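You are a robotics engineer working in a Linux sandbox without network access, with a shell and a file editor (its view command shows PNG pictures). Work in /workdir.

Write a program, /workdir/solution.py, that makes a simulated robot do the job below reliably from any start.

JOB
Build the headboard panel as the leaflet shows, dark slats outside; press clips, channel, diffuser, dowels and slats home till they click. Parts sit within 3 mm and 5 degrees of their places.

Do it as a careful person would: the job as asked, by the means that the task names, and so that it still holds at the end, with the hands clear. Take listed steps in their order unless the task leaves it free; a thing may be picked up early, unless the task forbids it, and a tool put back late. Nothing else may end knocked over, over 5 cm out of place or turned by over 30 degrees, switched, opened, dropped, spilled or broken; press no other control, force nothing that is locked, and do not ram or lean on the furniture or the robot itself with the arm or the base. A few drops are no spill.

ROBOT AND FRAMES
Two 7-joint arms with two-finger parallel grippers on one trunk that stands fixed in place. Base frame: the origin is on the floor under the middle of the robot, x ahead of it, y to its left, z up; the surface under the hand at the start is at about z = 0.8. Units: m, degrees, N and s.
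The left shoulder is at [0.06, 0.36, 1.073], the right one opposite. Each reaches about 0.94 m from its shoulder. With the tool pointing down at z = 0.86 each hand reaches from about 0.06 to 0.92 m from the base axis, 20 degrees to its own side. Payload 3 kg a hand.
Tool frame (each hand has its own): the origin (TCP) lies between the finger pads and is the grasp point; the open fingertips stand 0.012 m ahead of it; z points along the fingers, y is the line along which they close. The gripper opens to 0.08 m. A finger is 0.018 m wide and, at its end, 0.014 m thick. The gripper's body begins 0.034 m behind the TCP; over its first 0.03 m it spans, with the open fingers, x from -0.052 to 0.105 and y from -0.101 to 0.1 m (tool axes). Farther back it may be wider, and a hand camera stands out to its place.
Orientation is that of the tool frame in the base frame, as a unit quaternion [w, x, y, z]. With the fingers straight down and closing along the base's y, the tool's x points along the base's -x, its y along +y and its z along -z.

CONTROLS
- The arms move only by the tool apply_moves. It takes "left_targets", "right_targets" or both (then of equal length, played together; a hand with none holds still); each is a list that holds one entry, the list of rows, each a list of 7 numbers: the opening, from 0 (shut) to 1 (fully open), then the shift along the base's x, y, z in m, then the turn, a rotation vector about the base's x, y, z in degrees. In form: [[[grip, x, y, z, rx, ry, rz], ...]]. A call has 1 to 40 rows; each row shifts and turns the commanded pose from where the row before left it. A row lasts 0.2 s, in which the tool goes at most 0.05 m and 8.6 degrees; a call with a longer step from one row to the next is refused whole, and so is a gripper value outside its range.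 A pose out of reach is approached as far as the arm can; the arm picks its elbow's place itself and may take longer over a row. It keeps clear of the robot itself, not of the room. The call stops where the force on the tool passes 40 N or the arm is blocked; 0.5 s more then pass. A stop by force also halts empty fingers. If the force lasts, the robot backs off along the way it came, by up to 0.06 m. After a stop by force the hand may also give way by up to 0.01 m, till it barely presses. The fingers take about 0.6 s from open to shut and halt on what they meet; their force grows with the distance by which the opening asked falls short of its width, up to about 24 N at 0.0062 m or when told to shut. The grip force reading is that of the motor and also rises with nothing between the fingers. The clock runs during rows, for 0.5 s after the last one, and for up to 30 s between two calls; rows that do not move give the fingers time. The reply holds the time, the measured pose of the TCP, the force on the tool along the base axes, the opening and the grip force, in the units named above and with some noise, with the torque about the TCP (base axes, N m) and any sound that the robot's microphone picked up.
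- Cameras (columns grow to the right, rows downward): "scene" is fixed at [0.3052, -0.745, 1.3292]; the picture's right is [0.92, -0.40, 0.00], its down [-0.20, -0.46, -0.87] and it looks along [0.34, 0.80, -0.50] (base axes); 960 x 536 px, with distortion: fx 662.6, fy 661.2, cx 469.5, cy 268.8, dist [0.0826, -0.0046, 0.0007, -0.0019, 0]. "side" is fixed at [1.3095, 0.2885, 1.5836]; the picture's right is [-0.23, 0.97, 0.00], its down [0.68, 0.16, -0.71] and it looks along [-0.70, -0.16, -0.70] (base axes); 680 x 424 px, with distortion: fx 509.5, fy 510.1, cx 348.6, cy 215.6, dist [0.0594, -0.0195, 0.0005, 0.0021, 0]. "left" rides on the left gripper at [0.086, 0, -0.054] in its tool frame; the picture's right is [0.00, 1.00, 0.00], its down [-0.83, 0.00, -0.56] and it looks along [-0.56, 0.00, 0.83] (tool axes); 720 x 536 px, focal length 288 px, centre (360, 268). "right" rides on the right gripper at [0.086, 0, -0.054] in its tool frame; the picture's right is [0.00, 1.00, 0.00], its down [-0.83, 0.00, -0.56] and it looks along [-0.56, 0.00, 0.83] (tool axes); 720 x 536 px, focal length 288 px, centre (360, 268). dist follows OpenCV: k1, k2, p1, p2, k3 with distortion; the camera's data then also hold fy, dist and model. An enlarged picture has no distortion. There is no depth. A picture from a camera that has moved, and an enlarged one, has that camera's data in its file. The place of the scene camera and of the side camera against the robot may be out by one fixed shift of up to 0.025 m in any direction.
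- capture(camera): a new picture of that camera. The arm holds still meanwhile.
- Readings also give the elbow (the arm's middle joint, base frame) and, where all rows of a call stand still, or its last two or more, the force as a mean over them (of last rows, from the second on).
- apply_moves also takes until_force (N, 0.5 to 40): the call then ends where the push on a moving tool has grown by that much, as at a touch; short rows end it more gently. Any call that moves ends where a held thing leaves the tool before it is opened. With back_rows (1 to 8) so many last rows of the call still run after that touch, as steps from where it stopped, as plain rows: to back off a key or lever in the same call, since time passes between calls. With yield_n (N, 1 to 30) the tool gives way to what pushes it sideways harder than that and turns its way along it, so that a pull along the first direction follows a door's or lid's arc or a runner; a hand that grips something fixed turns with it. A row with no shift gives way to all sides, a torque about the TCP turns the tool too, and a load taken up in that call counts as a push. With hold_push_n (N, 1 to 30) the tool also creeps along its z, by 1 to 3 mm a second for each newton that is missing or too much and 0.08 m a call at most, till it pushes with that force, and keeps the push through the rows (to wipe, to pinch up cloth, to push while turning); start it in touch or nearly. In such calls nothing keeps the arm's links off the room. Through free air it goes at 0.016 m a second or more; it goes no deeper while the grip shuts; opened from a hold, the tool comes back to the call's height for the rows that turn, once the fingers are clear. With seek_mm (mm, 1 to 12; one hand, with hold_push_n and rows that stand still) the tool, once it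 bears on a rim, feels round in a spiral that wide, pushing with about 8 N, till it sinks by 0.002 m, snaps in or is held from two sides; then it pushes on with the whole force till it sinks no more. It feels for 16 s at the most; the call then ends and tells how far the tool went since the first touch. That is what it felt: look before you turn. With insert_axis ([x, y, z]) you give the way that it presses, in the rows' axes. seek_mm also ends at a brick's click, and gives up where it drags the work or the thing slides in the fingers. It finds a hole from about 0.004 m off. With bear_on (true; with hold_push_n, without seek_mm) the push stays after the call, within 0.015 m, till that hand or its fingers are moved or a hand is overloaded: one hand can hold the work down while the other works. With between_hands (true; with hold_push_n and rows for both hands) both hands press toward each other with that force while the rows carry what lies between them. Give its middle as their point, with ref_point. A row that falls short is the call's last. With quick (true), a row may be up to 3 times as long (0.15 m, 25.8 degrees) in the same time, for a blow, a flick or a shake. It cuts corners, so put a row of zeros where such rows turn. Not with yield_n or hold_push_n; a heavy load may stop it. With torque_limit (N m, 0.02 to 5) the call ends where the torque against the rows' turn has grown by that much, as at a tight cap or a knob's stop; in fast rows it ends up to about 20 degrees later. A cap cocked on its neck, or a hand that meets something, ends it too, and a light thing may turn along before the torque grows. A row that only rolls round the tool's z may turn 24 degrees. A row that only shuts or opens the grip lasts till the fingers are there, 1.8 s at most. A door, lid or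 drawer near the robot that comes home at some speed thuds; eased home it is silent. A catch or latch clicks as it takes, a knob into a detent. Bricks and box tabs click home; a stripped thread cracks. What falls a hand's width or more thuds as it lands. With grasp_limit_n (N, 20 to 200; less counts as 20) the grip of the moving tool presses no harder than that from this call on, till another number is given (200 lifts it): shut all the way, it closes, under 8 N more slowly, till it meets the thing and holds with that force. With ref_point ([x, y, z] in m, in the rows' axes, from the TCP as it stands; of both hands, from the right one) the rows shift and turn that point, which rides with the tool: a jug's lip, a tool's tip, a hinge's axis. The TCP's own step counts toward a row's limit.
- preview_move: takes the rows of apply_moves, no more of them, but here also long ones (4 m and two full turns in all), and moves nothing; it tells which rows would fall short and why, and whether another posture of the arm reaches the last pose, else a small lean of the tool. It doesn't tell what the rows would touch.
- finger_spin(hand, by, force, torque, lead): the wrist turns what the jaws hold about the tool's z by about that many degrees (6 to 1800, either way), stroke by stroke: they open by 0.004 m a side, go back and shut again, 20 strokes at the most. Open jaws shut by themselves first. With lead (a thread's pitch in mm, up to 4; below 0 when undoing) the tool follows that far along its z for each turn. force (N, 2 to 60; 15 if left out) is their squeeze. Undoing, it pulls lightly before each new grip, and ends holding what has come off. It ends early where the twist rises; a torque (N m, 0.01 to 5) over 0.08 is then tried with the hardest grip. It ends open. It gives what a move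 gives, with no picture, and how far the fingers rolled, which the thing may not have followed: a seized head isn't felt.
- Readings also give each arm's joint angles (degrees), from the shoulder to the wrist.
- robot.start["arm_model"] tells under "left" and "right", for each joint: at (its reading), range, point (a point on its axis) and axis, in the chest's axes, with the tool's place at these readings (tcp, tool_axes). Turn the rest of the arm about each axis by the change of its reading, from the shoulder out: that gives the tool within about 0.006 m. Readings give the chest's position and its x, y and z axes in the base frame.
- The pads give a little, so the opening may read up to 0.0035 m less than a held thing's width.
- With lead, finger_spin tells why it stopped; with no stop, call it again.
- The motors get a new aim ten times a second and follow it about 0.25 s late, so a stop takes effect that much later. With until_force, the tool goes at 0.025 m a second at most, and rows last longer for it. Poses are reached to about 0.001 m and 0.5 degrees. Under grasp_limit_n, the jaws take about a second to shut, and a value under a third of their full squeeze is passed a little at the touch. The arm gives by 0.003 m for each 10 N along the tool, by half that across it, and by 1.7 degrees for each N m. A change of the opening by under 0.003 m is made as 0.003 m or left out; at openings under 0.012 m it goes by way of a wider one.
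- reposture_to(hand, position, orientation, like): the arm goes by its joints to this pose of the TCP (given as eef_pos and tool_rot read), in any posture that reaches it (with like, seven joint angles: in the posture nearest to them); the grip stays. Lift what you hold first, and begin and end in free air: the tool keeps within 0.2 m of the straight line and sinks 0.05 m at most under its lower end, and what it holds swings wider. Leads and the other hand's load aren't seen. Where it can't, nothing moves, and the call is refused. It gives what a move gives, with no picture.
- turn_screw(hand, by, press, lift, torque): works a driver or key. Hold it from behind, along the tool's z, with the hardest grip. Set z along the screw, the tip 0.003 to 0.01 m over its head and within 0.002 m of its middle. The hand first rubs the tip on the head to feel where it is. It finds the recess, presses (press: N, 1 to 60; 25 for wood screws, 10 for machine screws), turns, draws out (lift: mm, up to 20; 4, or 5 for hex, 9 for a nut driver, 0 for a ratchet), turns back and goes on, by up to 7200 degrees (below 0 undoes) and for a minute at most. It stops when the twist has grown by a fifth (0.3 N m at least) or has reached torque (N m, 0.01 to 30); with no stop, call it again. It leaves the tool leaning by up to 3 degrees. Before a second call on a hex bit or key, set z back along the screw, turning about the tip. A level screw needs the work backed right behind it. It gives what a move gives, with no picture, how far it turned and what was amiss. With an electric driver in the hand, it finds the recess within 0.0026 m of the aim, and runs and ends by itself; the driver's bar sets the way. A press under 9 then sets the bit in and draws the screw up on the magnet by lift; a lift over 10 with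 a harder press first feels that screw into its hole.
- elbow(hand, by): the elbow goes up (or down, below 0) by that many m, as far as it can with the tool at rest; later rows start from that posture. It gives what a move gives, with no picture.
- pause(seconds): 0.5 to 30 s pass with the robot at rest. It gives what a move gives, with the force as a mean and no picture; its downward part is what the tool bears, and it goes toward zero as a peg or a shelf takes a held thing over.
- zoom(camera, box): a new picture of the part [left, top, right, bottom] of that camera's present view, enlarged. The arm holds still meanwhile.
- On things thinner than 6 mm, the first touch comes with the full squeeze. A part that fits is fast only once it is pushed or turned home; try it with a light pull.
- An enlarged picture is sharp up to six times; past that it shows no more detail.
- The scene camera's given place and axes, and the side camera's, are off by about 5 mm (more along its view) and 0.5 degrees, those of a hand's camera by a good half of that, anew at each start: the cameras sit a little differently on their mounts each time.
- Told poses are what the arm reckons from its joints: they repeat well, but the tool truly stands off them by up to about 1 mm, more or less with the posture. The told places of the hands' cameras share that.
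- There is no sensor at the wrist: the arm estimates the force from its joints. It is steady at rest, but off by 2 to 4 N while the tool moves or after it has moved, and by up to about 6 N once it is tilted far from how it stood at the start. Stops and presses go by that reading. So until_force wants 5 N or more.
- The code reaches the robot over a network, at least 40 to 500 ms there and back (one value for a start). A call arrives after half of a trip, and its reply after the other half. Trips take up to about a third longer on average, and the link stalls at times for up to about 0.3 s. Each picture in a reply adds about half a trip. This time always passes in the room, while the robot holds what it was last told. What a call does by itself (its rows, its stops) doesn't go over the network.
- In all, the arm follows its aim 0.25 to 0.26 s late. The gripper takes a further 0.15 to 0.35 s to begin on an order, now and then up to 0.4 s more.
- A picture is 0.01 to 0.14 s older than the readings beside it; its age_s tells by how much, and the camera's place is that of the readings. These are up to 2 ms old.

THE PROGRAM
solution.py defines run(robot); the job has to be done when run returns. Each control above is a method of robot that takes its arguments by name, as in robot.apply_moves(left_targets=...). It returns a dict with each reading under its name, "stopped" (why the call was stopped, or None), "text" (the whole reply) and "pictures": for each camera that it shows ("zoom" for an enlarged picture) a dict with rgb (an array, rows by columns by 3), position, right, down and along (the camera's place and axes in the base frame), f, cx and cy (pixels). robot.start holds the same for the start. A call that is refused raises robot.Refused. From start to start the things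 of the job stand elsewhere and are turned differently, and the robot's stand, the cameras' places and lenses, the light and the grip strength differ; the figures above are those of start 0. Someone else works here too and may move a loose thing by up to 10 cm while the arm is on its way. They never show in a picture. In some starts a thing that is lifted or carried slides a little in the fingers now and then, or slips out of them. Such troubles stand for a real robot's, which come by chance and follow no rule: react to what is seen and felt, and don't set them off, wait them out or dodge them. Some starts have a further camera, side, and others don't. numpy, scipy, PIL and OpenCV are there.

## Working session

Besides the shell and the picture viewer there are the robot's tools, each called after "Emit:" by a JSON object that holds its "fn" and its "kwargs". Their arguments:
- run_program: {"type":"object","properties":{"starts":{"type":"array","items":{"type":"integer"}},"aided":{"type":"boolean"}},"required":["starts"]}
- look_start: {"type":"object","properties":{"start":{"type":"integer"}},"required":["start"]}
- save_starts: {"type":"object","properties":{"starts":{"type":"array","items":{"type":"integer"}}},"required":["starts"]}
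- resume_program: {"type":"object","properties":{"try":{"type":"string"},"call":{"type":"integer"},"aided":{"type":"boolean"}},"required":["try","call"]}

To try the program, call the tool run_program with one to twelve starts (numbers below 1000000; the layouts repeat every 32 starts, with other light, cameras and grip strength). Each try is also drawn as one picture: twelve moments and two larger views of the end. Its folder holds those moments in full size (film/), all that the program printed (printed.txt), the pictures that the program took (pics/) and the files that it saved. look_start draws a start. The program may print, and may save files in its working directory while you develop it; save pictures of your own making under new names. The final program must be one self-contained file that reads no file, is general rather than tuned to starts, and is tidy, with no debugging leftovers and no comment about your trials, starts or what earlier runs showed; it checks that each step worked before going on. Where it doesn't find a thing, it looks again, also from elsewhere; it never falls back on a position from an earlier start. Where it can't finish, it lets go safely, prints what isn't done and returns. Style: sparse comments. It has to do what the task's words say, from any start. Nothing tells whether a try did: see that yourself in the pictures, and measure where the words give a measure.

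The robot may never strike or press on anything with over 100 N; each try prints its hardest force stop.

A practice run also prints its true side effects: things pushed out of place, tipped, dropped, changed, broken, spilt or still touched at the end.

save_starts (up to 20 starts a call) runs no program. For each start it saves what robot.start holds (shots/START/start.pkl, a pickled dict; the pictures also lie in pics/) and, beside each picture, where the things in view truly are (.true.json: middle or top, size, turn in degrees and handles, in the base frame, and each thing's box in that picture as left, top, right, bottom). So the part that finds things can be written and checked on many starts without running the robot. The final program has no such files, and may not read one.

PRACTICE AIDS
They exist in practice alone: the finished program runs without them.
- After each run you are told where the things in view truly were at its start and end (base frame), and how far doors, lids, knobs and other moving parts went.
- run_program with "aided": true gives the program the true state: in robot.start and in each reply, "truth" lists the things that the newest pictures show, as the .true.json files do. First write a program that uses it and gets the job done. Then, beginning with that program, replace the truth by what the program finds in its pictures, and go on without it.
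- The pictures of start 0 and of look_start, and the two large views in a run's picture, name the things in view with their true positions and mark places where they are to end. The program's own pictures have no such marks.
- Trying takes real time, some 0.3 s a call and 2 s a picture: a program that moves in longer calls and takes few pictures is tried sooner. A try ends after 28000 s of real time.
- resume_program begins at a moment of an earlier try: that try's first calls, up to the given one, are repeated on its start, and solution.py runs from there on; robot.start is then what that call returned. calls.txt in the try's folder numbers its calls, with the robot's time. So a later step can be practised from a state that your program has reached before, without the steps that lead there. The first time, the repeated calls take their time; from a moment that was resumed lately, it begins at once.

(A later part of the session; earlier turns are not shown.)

```bash
cd /workdir; cat src/h_job.py
```

```text
class Attempt:
    """One part on its way into one home."""

    def __init__(self, hand, home):
        self.hand, self.home, self.snaps, self.seated = hand, home, Hand.snaps, False

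    @property
    def felt(self):
        return self.seated or Hand.snaps > self.snaps


class Job:
    def __init__(self, robot):
        self.robot = robot
        self.hands = [Hand(robot, "right"), Hand(robot, "left")]
        self.loose, self.placed, self.letdowns, self.mirages, self.slid, self.misfits = [], [], [], [], [], []
        self.wanted = {RACK: 1, **{shape: len(homes) for shape, homes in STEPS}}
        self.mishaps = (Trouble, robot.Refused, ValueError, ArithmeticError)
        self.board, self.tried, self.upset, self.stale = Pose([0.6, 0, 0.827]), None, None, False

    def partner(self, hand):
        return self.hands[hand is self.hands[0]]

    def built(self, board):
        return [Thing(t.shape, board @ t.pose) for t in FIXTURES + self.placed]

    def obstacles(self, board):
        return self.built(board) + [Thing(t.shape, board @ t.pose) for t in KEEP_OUT] + self.loose

    def around(self, thing):
        """All else on the bench, as the hand that last saw the thing reckons it."""
        return [t for t in self.obstacles((thing.observer or self).board) if t is not thing]

    def level(self, hand, pose):
        """The tool's height at which the fingers and their load pass over all that is on the bench."""
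        hanging = -(hand.load.pose @ hand.load.shape.corners @ pose.R[2]).min() if hand.load else 0.0
        return max([self.board.p[2] + CLEARANCE] + [t.top + 0.01 for t in self.loose]) + max(hanging, TIP + 3 * MM)

    def over(self, hand, pose):
        """The tool's pose drawn back along the fingers to a level where it can move about."""
        return pose.moved(pose.R[:, 2] * max(self.level(hand, pose) - pose.p[2], 0) / pose.R[2, 2])

    def park(self, hand):
        rest = downward([0.45, self.board.p[1] + hand.side * 0.48, 1.06])
        if hand.pose.R[2, 2] > -0.75:
            hand.repose(downward(hand.aim.p + [0, hand.side * 0.08, 0.02]))
        if not hand.is_at(rest, 5):
            hand.go(self.over(hand, hand.aim), rest)
        if max(abs(hand.joints[2]), abs(hand.joints[4])) > 30:
            hand.repose(rest)

    def prepare(self):
        for hand in self.hands:
            self.park(hand)
        for hand in self.hands:
            for attempt in range(3):
                try:
                    calibrate(hand)
                    break
                except Trouble:
                    if attempt == 2:
                        raise
            self.board = hand.board
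            self.park(hand)
        self.survey()

    def survey(self, wide=False):
        """Looks over the whole bench with both hands and lists what lies loose."""
        stations = ((-.085, .02), (.06, .02), (.06, .22), (-.085, .22), (-.085, .42), (.06, .42))
        if wide:
            stations = ((-.12, .1), (.0, .1), (.12, .1), (.12, .32), (.0, .32), (-.12, .32), (-.12, .54), (.0, .54), (.12, .54))
        views = []
        for hand in self.hands:
            self.park(self.partner(hand))
            hand.set_opening(0 if hand.holds else 0.08)
            own = []
            for x, y in stations:
                hand.go(self.over(hand, hand.aim), hand.within_reach(downward(hand.board @ vec(x, hand.side * y, 0.2))))
                own.append(hand.look())
                if len(own) == 1 and self.placed:
                    self.track_board(hand, own[0], close=False)
            hand.neutral = mat_tone(own, hand.board)
            for view in own:
                view.neutral = hand.neutral
            views += own
            self.park(hand)
        self.loose = find_loose(views, self.board, self.built(self.board), self.wanted, self.loose, self.mirages, self.upset)
        self.stale = False
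        log("survey", [(t.shape.name, *np.round(self.board.inv() @ t.pose.p / MM).astype(int).tolist(), round(float(t.worth), 2)) for t in self.loose])  # DEV

    def reachable_homes(self, hand, thing, held, homes):
        """Homes that the part can go to straight from this grip, by way of the other hand for a lying dowel."""
        if thing.shape.rod and abs(held.R[2, 0]) < 0.7:
            hand, held = self.partner(hand), DOWEL_ALONG
        return [home for home, _ in ways_home(hand, thing.shape, held, homes, self.built(hand.board))]

    def options(self, hand, thing, homes, scoop=False):
        """The best grips on a thing: one for fitting it at once, one for moving it."""
        best = {}
        for grip in sorted(free_grips(thing, self.around(thing), scoop), key=lambda g: -g.liking):
            if not hand.reaches(grip.tool, 0.712):
                continue
            score = grip.liking - 60 * max(hand.stretch(grip.tool) - 0.68, 0) - abs(wrap(hand.yaw_for(grip.tool))) / 200
            score -= 3 * sum(h is hand and np.linalg.norm(t.p - grip.tool.p) < 0.015 and t.R[:, 0] @ grip.tool.R[:, 0] > 0.9
                             for h, t in self.letdowns)
            score -= 3 * max(-hand.side * (grip.tool.p[1] - self.board.p[1]) / 0.3, 0) ** 2
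            if score > best.get(False, (-99,))[0]:
                best[False] = (score, grip)
            if grip.ready and score > best.get(True, (-99,))[0]:
                if self.reachable_homes(hand, thing, squared(thing.shape, grip.tool.inv() @ thing.pose), homes):
                    best[True] = (score, grip)
        return [(score + (5 + 5 * thing.moved) * direct, hand, thing, grip, direct) for direct, (score, grip) in best.items()]

    def choose(self, things, homes, hands=None):
        """The best of all ways to go on, or None."""
        for scoop in (False, True):
            plans = [plan for thing in things for hand in hands or self.hands for plan in self.options(hand, thing, homes, scoop)]
            if plans:
                break
        scarce = [hand for hand in self.hands if things and things[0].shape.rod and len(homes) > len(
            {id(home) for home, _ in ways_home(hand, DOWEL, DOWEL_ALONG, homes, [])})]
        on_board = [t for t in things if FIXTURES[0].covers(self.board.inv() @ t.pose.p)]
        bonus = lambda hand, thing, direct: (4 * (direct and hand in scarce and hand.side < 0) + 10 * (thing.worth > 0.7)
                                             + 8 * (thing in on_board))
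        return max(plans, key=lambda plan: plan[0] + bonus(plan[1], plan[2], plan[4]), default=None)

    def inspect(self, hand, thing, tool):
        """Takes two close pictures and fits the thing and its neighbours to them."""
        shape = thing.shape
        upright = self.over(hand, downward(tool.p, hand.yaw_for(tool)))
        aside = upright.R[:, 1] * np.sign(upright.R[:, 1] @ (hand.shoulder - upright.p))
        first = upright.moved(0.045 * aside - 0.03 * upright.R[:, 0] + UP * (0.09 if shape.long else 0.035))
        self.park(self.partner(hand))
        if hand.width < 0.05:
            hand.set_opening(0.07)
        views = []
        for station in (first, upright):
            hand.go(self.over(hand, hand.aim), hand.within_reach(station))
            views.append(hand.look(thing.pose @ shape.corners, 0.03 if thing.moved else 0.022))
        others = near([t for t in self.built(hand.board) + self.loose if t is not thing], thing.pose, shape.size[0] / 2 + 0.03)
        before = thing.pose
        thing.pose, thing.worth = refine_close(shape, thing.pose, views, others)
        thing.observer = hand
        if thing.moved and shape.long and shape is not BAR and before.R[2, 2] < 0.7 and before.R[:, 2] @ thing.pose.R[:, 2] < -0.7:
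            thing.pose = thing.pose @ OVERTURN
        log("inspect", hand.name, shape.name, show(self.board.inv() @ thing.pose), "moved %.1f worth %.2f last %.2f" % (np.linalg.norm(before.p - thing.pose.p) / MM, thing.worth, merit(shape, thing.pose, views[1:], others, 0.6 * MM)))  # DEV
        in_view = in_sight(views[1], thing.pose @ block(0.6 * shape.size, 5 * MM), others).mean() > 0.5
        gone = in_view and merit(shape, thing.pose, views[1:], others, 0.6 * MM) < 0.65 * thing.worth
        if gone or thing.worth < (0.6 if shape.long else 0.53) or is_jig(shape, thing.pose, others) and thing.worth < 0.75:
            self.letdowns.append((hand, tool))
            self.mirages.append(Thing(shape, before))
            raise Trouble("the %s is not where it was" % shape.name)
        for other in self.loose:
            if other is not thing and other.distance(tool.p) < 0.035:
                slack = (1.5, 1.5, 1.5, 0.01, 4, 4) if other.shape.rod else (1, 1.5, 1.5, 3, 0.5, 0.5)
                other.pose = fit_pose(other.shape, other.pose, views, (2, 1), slack, [thing])[0]

    def ways_to_slide(self, thing):
        """Slides of the thing or of a neighbour, each with what it is worth."""
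        obstacles = self.around(thing)
        before, outline = freedom(thing, obstacles), thing.pose @ block(thing.shape.size, 5 * MM)
        for mover in [thing] + [t for t in obstacles if t in self.loose and t.shape is not RACK and t.distance(outline).min() < 0.018]:
            rest = [t for t in obstacles + [thing] if t is not mover]
            for shift in slides(mover, rest + [Thing(BRINK.shape, self.board @ BRINK.pose)]):
                moved, way = Thing(mover.shape, mover.pose.moved(shift)), unit(shift)
                after = freedom(moved, rest) if mover is thing else freedom(thing, [t for t in rest if t is not thing] + [moved])
                fall = floor_under(mover.pose, rest) - floor_under(moved.pose, rest)
                rolling = mover.shape.rod * (1 - abs(way @ mover.pose.R[:, 0]))
                repeats = sum(np.linalg.norm(p - mover.pose.p) < 0.012 and w @ way > 0.8 for p, w in self.slid)
                yield after - before - 4 * abs(shift @ way - 0.03) - 25 * fall - 0.5 * rolling - repeats, mover, shift

    def choose_slide(self, things):
        """The best slide that a hand can make: its worth, the hand, what it moves, the tool's first pose and the shift."""
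        best, holds = (-2.5, None, None, None, None), {}
        for worth, mover, shift in sorted((way for t in things for way in self.ways_to_slide(t)), key=lambda way: -way[0]):
            if worth < best[0]:
                break
            obstacles = self.around(mover)
            clear = lambda tool, path: (leeway(tool @ fingers(0).reshape(-1, 3) + path[:, None], obstacles).min() > 1.2 * MM
                                        and room(tool @ GRIPPER_BODY + path[:, None], obstacles).min() > 4 * MM)
            if mover not in holds:
                holds[mover] = [(off, tool) for off, tool in touches(mover) if clear(tool, np.zeros((1, 3)))]
            for (off, tool), hand in product(holds[mover], self.hands):
                score = worth - off - abs(wrap(tool.yaw - 180)) / 900 - max(hand.stretch(tool) - 0.55, 0)
                if score > best[0] and hand.reaches(tool, 0.71) and hand.reaches(tool.moved(shift), 0.71):
                    if clear(tool, np.linspace(0, 1, 12)[:, None] * shift):
                        best = (score, hand, mover, tool, shift)
        return best

    def slide(self, hand, thing, tool, shift):
        """Drags a thing along with the shut fingertips on its top."""
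        log("slide", hand.name, thing.shape.name, show(self.board.inv() @ thing.pose), "by", shift @ self.board.R / MM, "at", thing.pose.inv() @ tool.p / MM)  # DEV
        self.slid.append((thing.pose.p, unit(shift)))
        self.letdowns = [(h, t) for h, t in self.letdowns if thing.distance(t.p) > 0.04]
        self.park(self.partner(hand))
        hand.grip, self.stale = 0.0, True
        hand.go(self.over(hand, hand.aim), self.over(hand, tool))
        hover, pressed = tool.moved(UP * 2 * MM), tool.moved(-UP * 2.5 * MM)
        if hand.creep(hover):
            hand.settle(hover, 0.6)
            hand.play(hand.rows_to(hand.aim, pressed, 1.5 * MM) + hand.still(2))
            if hand.pose.p[2] < pressed.p[2] + 0.7 * MM:
                self.mirages.append(thing)
            else:
                hand.feel(hand.aim.moved(shift), 4 * MM, 14)
            log("   slid", (hand.pose.p - tool.p) / MM, hand.force)  # DEV
        hand.go(self.over(hand, hand.aim), step=0.015)

    def pick(self, hand, thing, grip):
        """Grips and lifts the thing; returns its pose in the hand."""
        tool, shape = grip.tool, thing.shape
        self.letdowns.append((hand, tool))
        hand.grip = grip.opening / 0.08
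        hand.go(self.over(hand, tool))
        if grip.margin < 3 * MM:
            entry = tool.moved(-tool.R[:, 2] * (0.02 if shape.long else 0.014))
            if hand.creep(entry):
                hand.settle(entry, 0.35)
        if not hand.creep(tool):
            raise Trouble("something is in the way of the fingers at the " + shape.name)
        hand.settle(tool, 0.7)
        hand.set_opening(0)
        log("picked", hand.name, shape.name, "width %.1f of %.1f" % (hand.width / MM, (grip.width or 0) / MM), "off", (hand.pose.p - tool.p) / MM)  # DEV
        if not hand.holds or grip.width and not -4 * MM < hand.width - grip.width < 2.5 * MM:
            hand.set_opening(grip.opening)
            raise Trouble("the grip on the %s is not right" % shape.name)
        held = squared(shape, hand.pose.inv() @ thing.pose)
        if shape.rod and abs(held.R[1, 0]) > 0.8 and hand.width < 22 * MM:
            held = Pose(held.p)
        self.loose.remove(thing)
        hand.load = Thing(shape, held)
        if not hand.creep(hand.aim.moved((-tool.R[:, 2] if stands(thing) else UP) * 0.016), 9):
            hand.set_opening(grip.opening)
            raise Trouble("the %s does not come along" % shape.name)
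        self.carry(hand, Pose(self.over(hand, hand.aim).p * UP + hand.aim.p * [1, 1, 0], hand.aim.R), step=0.025)
        self.letdowns.pop()

    def carry(self, hand, *goals, step=0.04):
        hand.go(*goals, step=step)
        if not hand.holds:
            raise Trouble("the %s has slipped out" % hand.load.shape.name)

    def check_load(self, hand, view=None):
        """Measures how the part sits in the fingers."""
        load = hand.load
        view = view or hand.look(hand.pose @ load.pose @ load.shape.corners, 0.012)
        before = load.pose  # DEV
        load.pose, load.worth = refine_held(load.shape, load.pose, view)
        log("held", hand.name, load.shape.name, before.p / MM, "->", load.pose.p / MM, "turn", rotvec(load.pose.R @ before.R.T), "worth %.2f" % load.worth)  # DEV
        if load.worth < (0.58 if load.shape.long else 0.5):
            raise Trouble("the %s is not seen well in the hand" % load.shape.name)

    def useful_holds(self, thing, homes):
        """Hands and tool poses, in the thing's frame, from which it can be fitted."""
        tools = [thing.pose.inv() @ grip.tool for grip in all_grips(thing) if grip.ready and grip.liking > -3.9]
        return [(hand, tool) for hand, tool in product(self.hands, tools)
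< truncated lines 257-393 >
...  giver.go(back, back.moved([0, side * 0.08, 0]), Pose(offer.p + [0, side * 0.14, 0.04], offer.R), step=0.03)
        self.park(giver)
        self.carry(taker, Pose(taker.aim.p, wait.R))
        return taker

    def track_board(self, hand, view, close=True):
        """Follows the board, which has play in its jig and may slide with the mat; tells whether it was seen."""
        load = [Thing(hand.load.shape, view.tool @ hand.load.pose)] if hand.load else []
        guess = hand.board
        for far in (False, True):
            if far:
                turns = [Pose(guess.p, rz(angle) @ guess.R) for angle in steps(9, 1.5)]
                guess = scan(RING_EDGES, turns, MM * lattice(steps(90, 2), steps(90, 2), (0,)), [view], 1.3 * MM, load)[0]
            others = self.built(guess)[len(FIXTURES):] + load
            board = scan(RING_EDGES, [guess], MM * lattice(steps(3, 0.75), steps(3, 0.75), (0,)), [view], 0.4 * MM, others)[0]
            board, quality = fit_pose(RING_EDGES, board, [view], (0.9, 0.6), (2, 2, 0.7, 0.1, 0.1, 0.5 + far), others)
            log("board", hand.name, "FAR" * far, (board.p - hand.board.p) / MM, "yaw %.2f q %.2f" % (board.yaw, quality))  # DEV
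            if quality > 0.44 + 0.06 * far:
                board, partner = Pose(board.p, rz(board.yaw)), self.partner(hand)
                if far:
                    partner.board = self.board = board @ hand.board.inv() @ partner.board
                if far or close:
                    hand.board = board
                return True
        return False

    def beside(self, hand, tool, height, side=1):
        """A pose near this one from which the camera sees past the fingers and their load."""
        aside = side * tool.R[:, 1] * np.sign(tool.R[:, 1] @ (self.board.p - tool.p + 0.05 * (hand.shoulder - tool.p)))
        return hand.within_reach(tool.moved(0.04 * aside + UP * (self.level(hand, tool) + height - tool.p[2])))

    def install(self, hand, homes):
        """Puts the load into one of the homes; tells whether it did, else the part has to be gripped anew."""
        load, fitting = hand.load, FITTINGS[hand.load.shape]
        home = None
        for attempt in range(4):
            ways = self.ways(hand, [home] if home else homes)
            if not ways:
                return False
            home, part = ways[0]
            self.carry(hand, self.over(hand, hand.aim), self.beside(hand, hand.board @ part @ load.pose.inv(), 0, (-1) ** attempt))
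            view = hand.look()
            self.check_load(hand, view if load.shape.long else None)
            before = hand.board
            if not self.track_board(hand, view) or np.linalg.norm(hand.board.p - before.p) > 5 * MM or not self.ways(hand, [home]):
                continue
            goal = hand.board @ part @ load.pose.inv()
            if load.shape is BAR:
                goal.p[2] = hand.board.p[2] + RIM + TIP
            self.tried = Attempt(hand, home)
            if self.insert(hand, goal, fitting):
                return True
            height = (hand.pose.p[2] - goal.p[2]) / MM
            hand.ease()
            freed = hand.feel(hand.aim.moved(UP * max(fitting.free + 6 - height, 6) * MM), force=9)
            if height > fitting.free + 3:
                raise Trouble("something is in the way of the " + load.shape.name)
            if not freed:
                self.let_go(hand, 0.006)
                return True
        return False

    def ways(self, hand, homes):
        load = hand.load
        ways = ways_home(hand, load.shape, load.pose, homes, self.built(hand.board))
        shared = [home for home, _ in ways_home(self.partner(hand), load.shape, load.pose, homes, [])]
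        return sorted(ways, key=lambda way: way[0] in shared) if load.shape.rod else ways

    def insert(self, hand, goal, fitting):
        """Lowers the load into place, presses it home and lets go; tells whether it went in."""
        shape = hand.load.shape
        height = lambda: (hand.pose.p[2] - goal.p[2]) / MM
        inward = unit((hand.shoulder - goal.p) * [1, 1, 0]) * MM
        hover = goal.moved(UP * (fitting.free + 3) * MM + 0.2 * inward)
        self.carry(hand, Pose(hover.p * [1, 1, 0] + UP * hand.aim.p[2], hover.R))
        if hand.creep(hover):
            hand.settle(hover)
        rel = lambda tag: log("  ", tag, (hand.pose.p - goal.p) / MM, "F", hand.force, "w %.1f" % (hand.width / MM), "snaps", hand.snaps, (hand.stopped or "")[:60])  # DEV
        rel("hover")  # DEV
        hand.feel(hand.aim.moved(-UP * (height() + (-0.5 if shape is BAR else 1.5)) * MM), 2 * MM, 6)
        rel("touch")  # DEV
        if hand.holds and fitting.entered < height() < fitting.free + 3:
            tip = hand.pose.R @ hand.load.pose.p
            hand.push(7, TWIST if shape.rod else CIRCLE, ref_point=tip.tolist())
            rel("dither")  # DEV
        if hand.holds and fitting.entered < height() < fitting.free + 3:
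            hand.push(10, seek_mm=3)
            rel("seek")  # DEV
        if not hand.holds:
            raise Trouble("the %s has slipped out" % shape.name)
        if height() > fitting.entered:
            return False
        last, drift = 0, 0.11 if shape.rod else 0.06
        for force in {BAR: (), RAIL: (8,), DOWEL: (13, 18)}.get(shape, (14, 20, 26)):
            if self.tried.felt or height() < -2:
                break
            hand.push(force, np.r_[np.tile([*(inward * drift * (force - last) / 3), 0, 0, 0], (3, 1)), np.zeros((4, 6))])
            last = force
            rel("push %d" % force)  # DEV
        self.tried.seated = not fitting.clicks and height() < 1.8
        self.let_go(hand, 0.012 if shape is BAR else 0.006)
        return True

    def offset(self, hand, shape, home, side):
        """Looks at a part in its home; returns how far it is off (mm, in the board's axes), or None."""
        place = hand.board @ home.p
        yaw = hand.yaw if abs(wrap(hand.yaw - home.yaw, 180)) < 20 or not shape.long else home.yaw
        hand.grip = max(hand.grip, 0.6)
        hand.go(self.over(hand, hand.aim), self.beside(hand, downward(place, yaw), 0.02, side))
        view = hand.look()
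        self.placed.append(Thing(shape, home))
        self.track_board(hand, view)
        self.placed.pop()
        pose, worth = refine_placed(shape, hand.board @ home, view, self.built(hand.board))
        found = hand.board.inv() @ pose
        gaps = np.array([found @ end - home @ end for end in (vec(shape.size[0] / 2, 0, 0) * s for s in (-1, 1))]) / MM
        log("placed", shape.name, "gaps", gaps.ravel(), "worth %.2f" % worth, "felt", self.tried.felt)  # DEV
        return abs(gaps).max(0) if worth > (0.6 if shape.long else 0.5) else None

    def press(self, hand, shape, home, step):
        """Presses on the part's middle with shut fingertips, ever harder till it clicks; returns how high (mm) it stays."""
        point = home.p * [1, 1, 0] + vec(0, 0.05 * hand.side * (shape is RAIL), Thing(shape, home).top + TIP)
        tool = hand.board @ downward(point, -90 * hand.side if shape is RAIL else 0)
        hand.grip = 0.0
        hand.go(self.over(hand, hand.aim), self.over(hand, tool))
        hand.feel(tool.moved(-UP * 2 * MM), force=6)
        row, clicks = [0, *(step * (0.15 * hand.inward - UP)), 0, 0, 0], FITTINGS[shape].clicks
        lowest = hand.pose.p[2]
        for _ in range(int(9 * MM / step) + 1 if clicks else 1):
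            free = hand.play([row] * 3 + hand.still(1))
            lowest = min(lowest, hand.pose.p[2])
            log("   top", (hand.pose.p - tool.p) / MM, hand.force, hand.snaps, (hand.stopped or "")[:70])  # DEV
            if not free or self.tried.felt:
                break
        hand.go(self.over(hand, tool), step=0.015)
        return (lowest - tool.p[2]) / MM

    def secure(self, shape, homes):
        """Makes sure that the part just tried is home, pressing it again if need be, and ticks that home off."""
        tried, hand, home, clicks = self.tried, self.tried.hand, self.tried.home, FITTINGS[shape].clicks
        if hand.stretch(downward(hand.board @ home.p)) > 0.706:
            hand = self.partner(hand)
        self.park(self.partner(hand))
        proud = 0.0
        for step in (1.5 * MM, 3 * MM, 5 * MM, None):
            gaps = self.offset(hand, shape, home, 1)
            if gaps is None or gaps[:2].max() > 2.8:
                gaps = self.offset(hand, shape, home, -1)
            if gaps is None and tried.felt:
                break
            astray = gaps is None or gaps[:2].max() > 2.8
            down = not astray and gaps[2] <= 2.2 and (tried.felt or proud <= 2.2)
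            if down and (tried.felt or not clicks):
                break
            if down and step is None and not shape.long:
                print("One %s is in its place and was pressed hard, but no click was heard." % shape.name)
            elif astray or step is None or shape is BAR:
                self.tried = None
                self.misfits += [home] * (shape.long and clicks and not tried.felt) * (1 if astray else 2)
                raise Trouble("the %s does not %s" % (shape.name, "click" if down else "sit in its place"))
            else:
                proud = self.press(hand, shape, home, step)
        self.placed.append(Thing(shape, home))
        self.wanted[shape] -= 1
        self.tried = None
        homes.remove(home)

    def advance(self, shape, homes):
        """Fits one part, or at least brings one to a better place."""
        things = [t for t in self.loose if t.shape is shape]
        for thing, home in product(things, homes):
            if not is_over(self.board.inv() @ thing.pose, home, shape):
                continue
            if self.misfits.count(home) > 1:
                # Top and bottom look alike, but the part clicks only the right way up.
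                thing.pose, thing.moved, self.misfits = thing.pose @ OVERTURN, True, []
            else:
                self.tried = Attempt(min(self.hands, key=lambda h: h.stretch(downward(thing.pose.p))), home)
                self.loose.remove(thing)
                return
        plan = self.choose(things, homes)
        if plan is None or sum(plan[2].distance(tool.p) < 0.02 for _, tool in self.letdowns) > 1:
            worth, hand, thing, tool, shift = self.choose_slide([plan[2]] if plan else things)
            if hand and (plan is None or worth > -0.6):
                return self.slide(hand, thing, tool, shift) if thing.observer is hand else self.inspect(hand, thing, tool)
        if plan is None:
            raise Trouble("no %s is found that can be gripped" % shape.name)
        promise, hand, thing, grip, _ = plan
        self.inspect(hand, thing, grip.tool)
        plan = self.choose([thing], homes, [hand])
        if plan is None or plan[0] < promise - 4:
            return
        _, _, _, grip, direct = plan
        log("plan", hand.name, shape.name, "direct" if direct else "move", "score %.1f margin %.1f opening %.1f" % (plan[0], grip.margin / MM, grip.opening / MM), show(self.board.inv() @ grip.tool @ Pose([0, 0, 0], DOWN)))  # DEV
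        self.pick(hand, thing, grip)
        if direct and shape.rod and not stands(thing):
            direct = self.hand_over(hand)
            hand = self.partner(hand) if direct else hand
        while shape.long and grip.width and hand.load.pose.R[2, 2] > -0.7 and hand.load.pose.p[0] < -38 * MM:
            hand = self.roll_over(hand)
        if not (direct and self.install(hand, homes)):
            self.set_down(hand, homes)

    def recover(self, homes):
        """Empties both hands and draws them back."""
        for hand in sorted(self.hands, key=lambda h: h.holds):
            for _ in range(3):
                try:
                    hand.wait()
                    hand.aim = hand.pose
                    if hand.pose.R[2, 2] > -0.75:
                        hand.go(hand.aim.moved(-hand.aim.R[:, 2] * 0.05), step=0.02)
                        hand.repose(downward(hand.aim.p + [0, hand.side * 0.05, 0]))
                    if hand.holds and hand.load:
                        self.set_down(hand, homes)
                    hand.load = None
                    hand.go(self.over(hand, hand.aim), step=0.015)
                    self.park(hand)
                    break
                except self.mishaps:
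                    log("recover:", traceback.format_exc(0))  # DEV
                    continue

    def complete(self, shape, homes):
        """Fills the homes; after a setback it looks everything over again."""
        effort, setbacks, self.letdowns = 0, 0, []
        while homes:
            count = len(homes)
            try:
                if self.tried:
                    self.secure(shape, homes)
                elif self.stale:
                    self.survey(wide=setbacks > 1 and (setbacks % 2 or not any(t.shape is shape for t in self.loose)))
                else:
                    self.advance(shape, homes)
            except self.mishaps as trouble:
                log("TROUBLE", trouble, "" if isinstance(trouble, Trouble) else traceback.format_exc())  # DEV
                give_up()  # DEV
                print("Setback: %s." % trouble)
                self.stale, self.upset, setbacks = True, shape, setbacks + 1
                if setbacks > 8:
                    raise
                self.recover(homes)
            effort, setbacks = (effort + 1, setbacks) if len(homes) == count else (0, 0)
            if effort > 40:
                raise Trouble("the %s cannot be brought home" % shape.name)


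def can_pass(held):
    return -17 * MM < held.p[0] < -8.5 * MM and 3 * MM < held.p[2] < 12 * MM and abs(held.R[2, 0]) < 0.12


def is_over(pose, home, shape):
    """Whether the part has entered this home."""
    gap = (pose.p - home.p) / MM
    return (np.linalg.norm(gap[:2]) < 2.5 and gap[2] < FITTINGS[shape].entered and abs(pose.R[:, 0] @ home.R[:, 0]) > 0.995
            and (shape.rod or pose.R[2, 2] > 0.9))


OVERTURN = Pose([0, 0, 0], rx(180))
FINGERTIPS = Shape("fingertips", (18, 38, 23))
TWIST = np.outer((8, 8, -8, -8, -8, -8, 8, 8, 0), (0, 0, 0, 0, 0, 1))
CIRCLE = np.pad(np.diff(np.r_[[[0, 0, 0]], circle(8)[0], [[1, 0, 0], [0, 0, 0]]], axis=0) * 0.9 * MM, ((0, 0), (0, 3)))


def run(robot):
    robot = Spy(robot)  # DEV
    job = Job(robot)
    try:
        if not restore(job):  # DEV
          job.prepare()  # DEV2
        for shape, homes in STEPS:
            homes = [h for h in homes if not any(np.allclose(t.pose.p, h.p) for t in job.placed)]  # DEV
            if homes:  # DEV
              job.complete(shape, list(homes))  # DEV2
        for hand in job.hands:
            job.park(hand)
        print("The panel is assembled.")
    except job.mishaps as trouble:
        job.recover([])
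        missing = ", ".join("%d x %s" % (job.wanted[shape], shape.name) for shape, _ in STEPS if job.wanted[shape])
        print("Stopped, because %s. Not fitted: %s." % (trouble, missing))
```

```bash
cd /workdir; sed -n 250,400p src/h_job.py
```

```text
        if load.worth < (0.58 if load.shape.long else 0.5):
            raise Trouble("the %s is not seen well in the hand" % load.shape.name)

    def useful_holds(self, thing, homes):
        """Hands and tool poses, in the thing's frame, from which it can be fitted."""
        tools = [thing.pose.inv() @ grip.tool for grip in all_grips(thing) if grip.ready and grip.liking > -3.9]
        return [(hand, tool) for hand, tool in product(self.hands, tools)
                if self.reachable_homes(hand, thing, squared(thing.shape, tool.inv()), homes)]

    def spots(self, hand):
        """Tool and part poses for setting the load down on something flat, near and roomy ones first."""
        shape, held = hand.load.shape, hand.load.pose
        tilt = np.clip(levelling_tilt(shape, held), -20, 33)
        obstacles, spots = self.obstacles(hand.board), []
        for yaw in (0, 90, -90, 180):
            R = hand.board.R @ downward(UP, yaw, tilt).R
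            extent = abs(hand.board.R.T @ R @ held.R) @ shape.size / 2
            lift = max(MM - extent[2] - ((fingers(hand.width) - held.p) @ R[2]).min(), 0)
            places = lattice(steps(0.12, 0.015), steps(0.42, 0.015))
            edge = abs(places) + extent[:2]
            on_board = (edge < vec(0.118, 0.126) - (0.015 if not shape.long else -0.002)).all(1)
            on_mat = (edge < (0.135, 0.41)).all(1) & (abs(places[:, 1]) - extent[1] > 0.15)
            off_holes = np.linalg.norm(places[:, None] - RINGS[:, :2], axis=-1).min(1) > 0.02
            middles = hand.board @ np.c_[places, extent[2] + MAT * on_mat][on_mat | on_board & off_holes]
            cores = middles[:, None] + np.outer(np.linspace(-0.5, 0.5, 13), R @ held.R[:, 0]) * shape.size[0]
            clear = np.min([np.where(t.top > middles[:, 2] - extent[2] + MM, t.distance(cores).min(1), 1) for t in obstacles], 0)
            for middle, gap in zip(middles, clear - shape.size[1] / 2):
                part = Pose(middle, R @ held.R)
                tool = part.moved(UP * lift) @ held.inv()
                if gap > 2 * MM and hand.reaches(tool):
                    spots.append((np.linalg.norm(tool.p - hand.pose.p) + abs(yaw) / 3000 + 10 * max(0.028 - gap, 0), tool, part))
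        return [spot[1:] for spot in sorted(spots, key=lambda spot: spot[0])]

    def resting_place(self, hand, homes):
        """A tool pose that sets the load down where it can be gripped for fitting, and the thing as it will lie."""
        shape, obstacles = hand.load.shape, self.obstacles(hand.board)
        hull = block(shape.size, 5 * MM)
        found, holds = [], None
        for tool, part in self.spots(hand):
            lying = Thing(shape, part if shape is not CLIP else Pose(part.p, rz(tool.yaw)))
            lying.observer = hand
            holds = self.useful_holds(lying, homes) if holds is None else holds
            takers = {h for h, grip in holds if h.reaches(lying.pose @ grip, 0.695)}
            points = np.r_[part @ hull + 3 * MM * UP, (tool @ fingers(hand.width + 0.012)).reshape(-1, 3) + 1.5 * MM * UP]
            if (takers or not found) and min(leeway(points, obstacles), room(tool @ GRIPPER_BODY, obstacles)) > 3 * MM:
                scores = [plan[0] for h in takers for plan in self.options(h, lying, homes) if plan[4]]
                found.append((max(scores, default=-99) - len(found) / 10, tool, lying))
                if not holds or found[-1][0] > 9.5 or len(found) > 15:
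                    break
        if found:
            return max(found, key=lambda spot: spot[0])[1:]
        tool = Pose([*self.board.p[:2] + (0, hand.side * 0.07), self.board.p[2] + TIP], hand.aim.R)
        return tool, Thing(shape, tool @ hand.load.pose)

    def set_down(self, hand, homes):
        tool, thing = self.resting_place(hand, homes)
        log("set down", hand.name, thing.shape.name, show(self.board.inv() @ thing.pose), "tilt %.0f" % tilt_of(tool))  # DEV
        self.carry(hand, self.over(hand, hand.aim), tool.moved(UP * (self.over(hand, tool).p[2] - tool.p[2])))
        if hand.creep(tool.moved(UP * 6 * MM)):
            hand.feel(tool.moved(-UP * 1.5 * MM), 1.5 * MM, 5)
        self.let_go(hand, 0.012)
        self.loose.append(thing)
        self.tried, thing.moved = None, True

    def let_go(self, hand, extra):
        """Opens the fingers and draws them back; where they drag something along, they open farther."""
        hand.load, clear = None, self.over(hand, hand.aim)
        for _ in range(3):
            hand.set_opening(hand.width + extra)
            hand.ease()
            if hand.feel(clear, 5 * MM, 6):
                break
            log("   drag", hand.force, hand.stopped)  # DEV
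        hand.go(clear, step=0.02)

    def hand_over(self, giver):
        """Passes a dowel that lies across one hand's fingers on, so that it points along the other's."""
        taker, side = self.partner(giver), giver.side
        meeting = vec(self.board.p[0], self.board.p[1] / 2, self.board.p[2] + 0.085)
        offer = downward(meeting, -90 * side, -45)
        offer = offer.moved(-offer.R @ giver.load.pose.p)
        approach = offer.moved(vec(0, side * 0.03, 0.04))
        self.carry(giver, downward(approach.p))
        giver.repose(approach, leaning=True)
        self.carry(giver, offer)
        self.check_load(giver)
        if not can_pass(giver.load.pose):
            giver.repose(downward(approach.p))
            return False
        dowel = taker.board @ giver.board.inv() @ giver.pose @ giver.load.pose
        R = downward(meeting, 90 * side, -45).R
        back = Pose(dowel.p - R[:, 2] * 0.095, R)
        taker.grip = 0.3
        taker.go(downward(back.p - [0, side * 0.05, 0]))
        taker.repose(back, leaning=True)
        taker.go(Pose(dowel.p - R[:, 2] * 0.038, R), step=0.02)
        view = taker.look(dowel @ DOWEL.corners, 0.015)
        seen, quality = fit_pose(DOWEL, dowel, [view], (2, 1, 0.5), (1, 1, 1, 0.01, 1, 1), [Thing(FINGERTIPS, giver.pose @ Pose(UP * MM))])
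        log("offer", (seen.p - dowel.p) @ R / MM, "q %.2f" % quality)  # DEV
        if quality < 0.5:
            raise Trouble("the dowel is not seen in the other hand")
        goal = Pose(seen.p - R[:, 2] * (TIP + max(3 * MM, 13.5 * MM + giver.load.pose.p[0])), R)
        if not taker.creep(goal):
            raise Trouble("the hands are in each other's way")
        taker.settle(goal, 0.4)
        taker.set_opening(0)
        if not taker.holds:
            raise Trouble("the dowel was not taken over")
        taker.load, giver.load = Thing(DOWEL, squared(DOWEL, taker.pose.inv() @ seen)), None
        giver.set_opening(0.024)
        giver.go(giver.aim.moved(-giver.aim.R[:, 2] * 0.06), step=0.03)
        self.park(giver)
        self.carry(taker, taker.aim.moved(UP * 0.03))
        taker.repose(downward(taker.aim.p))
        return True

    def roll_over(self, giver):
        """Passes a long part to the other hand, which takes it by its other faces and so turns it a quarter round."""
        taker, load, side = self.partner(giver), giver.load, giver.side
        meeting = vec(min(self.board.p[0], 0.56), self.board.p[1] / 2, self.board.p[2] + 0.115)
        offer, wait = (downward(meeting + [0, s * y, 0], -90 * s) for s, y in ((side, HANDS_APART / 2), (-side, 0.2)))
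        self.carry(giver, self.over(giver, giver.aim), offer)
        self.check_load(giver)
        lean = max((45, -45), key=lambda angle: (ry(angle) @ offer.R @ load.pose.R)[2, 2])
        self.carry(giver, Pose(offer.p, ry(lean) @ offer.R))
        part = taker.board @ giver.board.inv() @ giver.pose @ load.pose
        R = np.round((ry(-lean) @ wait.R).T @ part.R)
        _, width, height = abs(R) @ load.shape.size
        held = Pose([-HANDS_APART - load.pose.p[0], 0, TIP + height / 2 - min(height - 2.5 * MM, 15 * MM)], R)
        goal = part @ held.inv()
        back = goal.moved(-goal.R[:, 2] * 0.05)
        taker.grip = (width + 0.016) / 0.08
        taker.go(Pose(wait.p + UP * 0.04, wait.R), back.moved([0, -side * 0.06, 0]), back)
        if not taker.creep(goal):
            raise Trouble("the hands are in each other's way")
        taker.set_opening(0)
        log("roll", giver.name, lean, "width %.1f of %.1f" % (taker.width / MM, width / MM), "off", (taker.pose.p - goal.p) @ goal.R / MM, "F", taker.force)  # DEV
        if not -4 * MM < taker.width - width < 2.5 * MM:
            taker.set_opening(0.08)
            raise Trouble("the %s was not taken over" % load.shape.name)
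        taker.load, giver.load = Thing(load.shape, held), None
        giver.set_opening(giver.width + 0.016)
        back = giver.aim.moved(-giver.aim.R[:, 2] * 0.05)
        giver.go(back, back.moved([0, side * 0.08, 0]), Pose(offer.p + [0, side * 0.14, 0.04], offer.R), step=0.03)
        self.park(giver)
        self.carry(taker, Pose(taker.aim.p, wait.R))
        return taker

    def track_board(self, hand, view, close=True):
        """Follows the board, which has play in its jig and may slide with the mat; tells whether it was seen."""
        load = [Thing(hand.load.shape, view.tool @ hand.load.pose)] if hand.load else []
```

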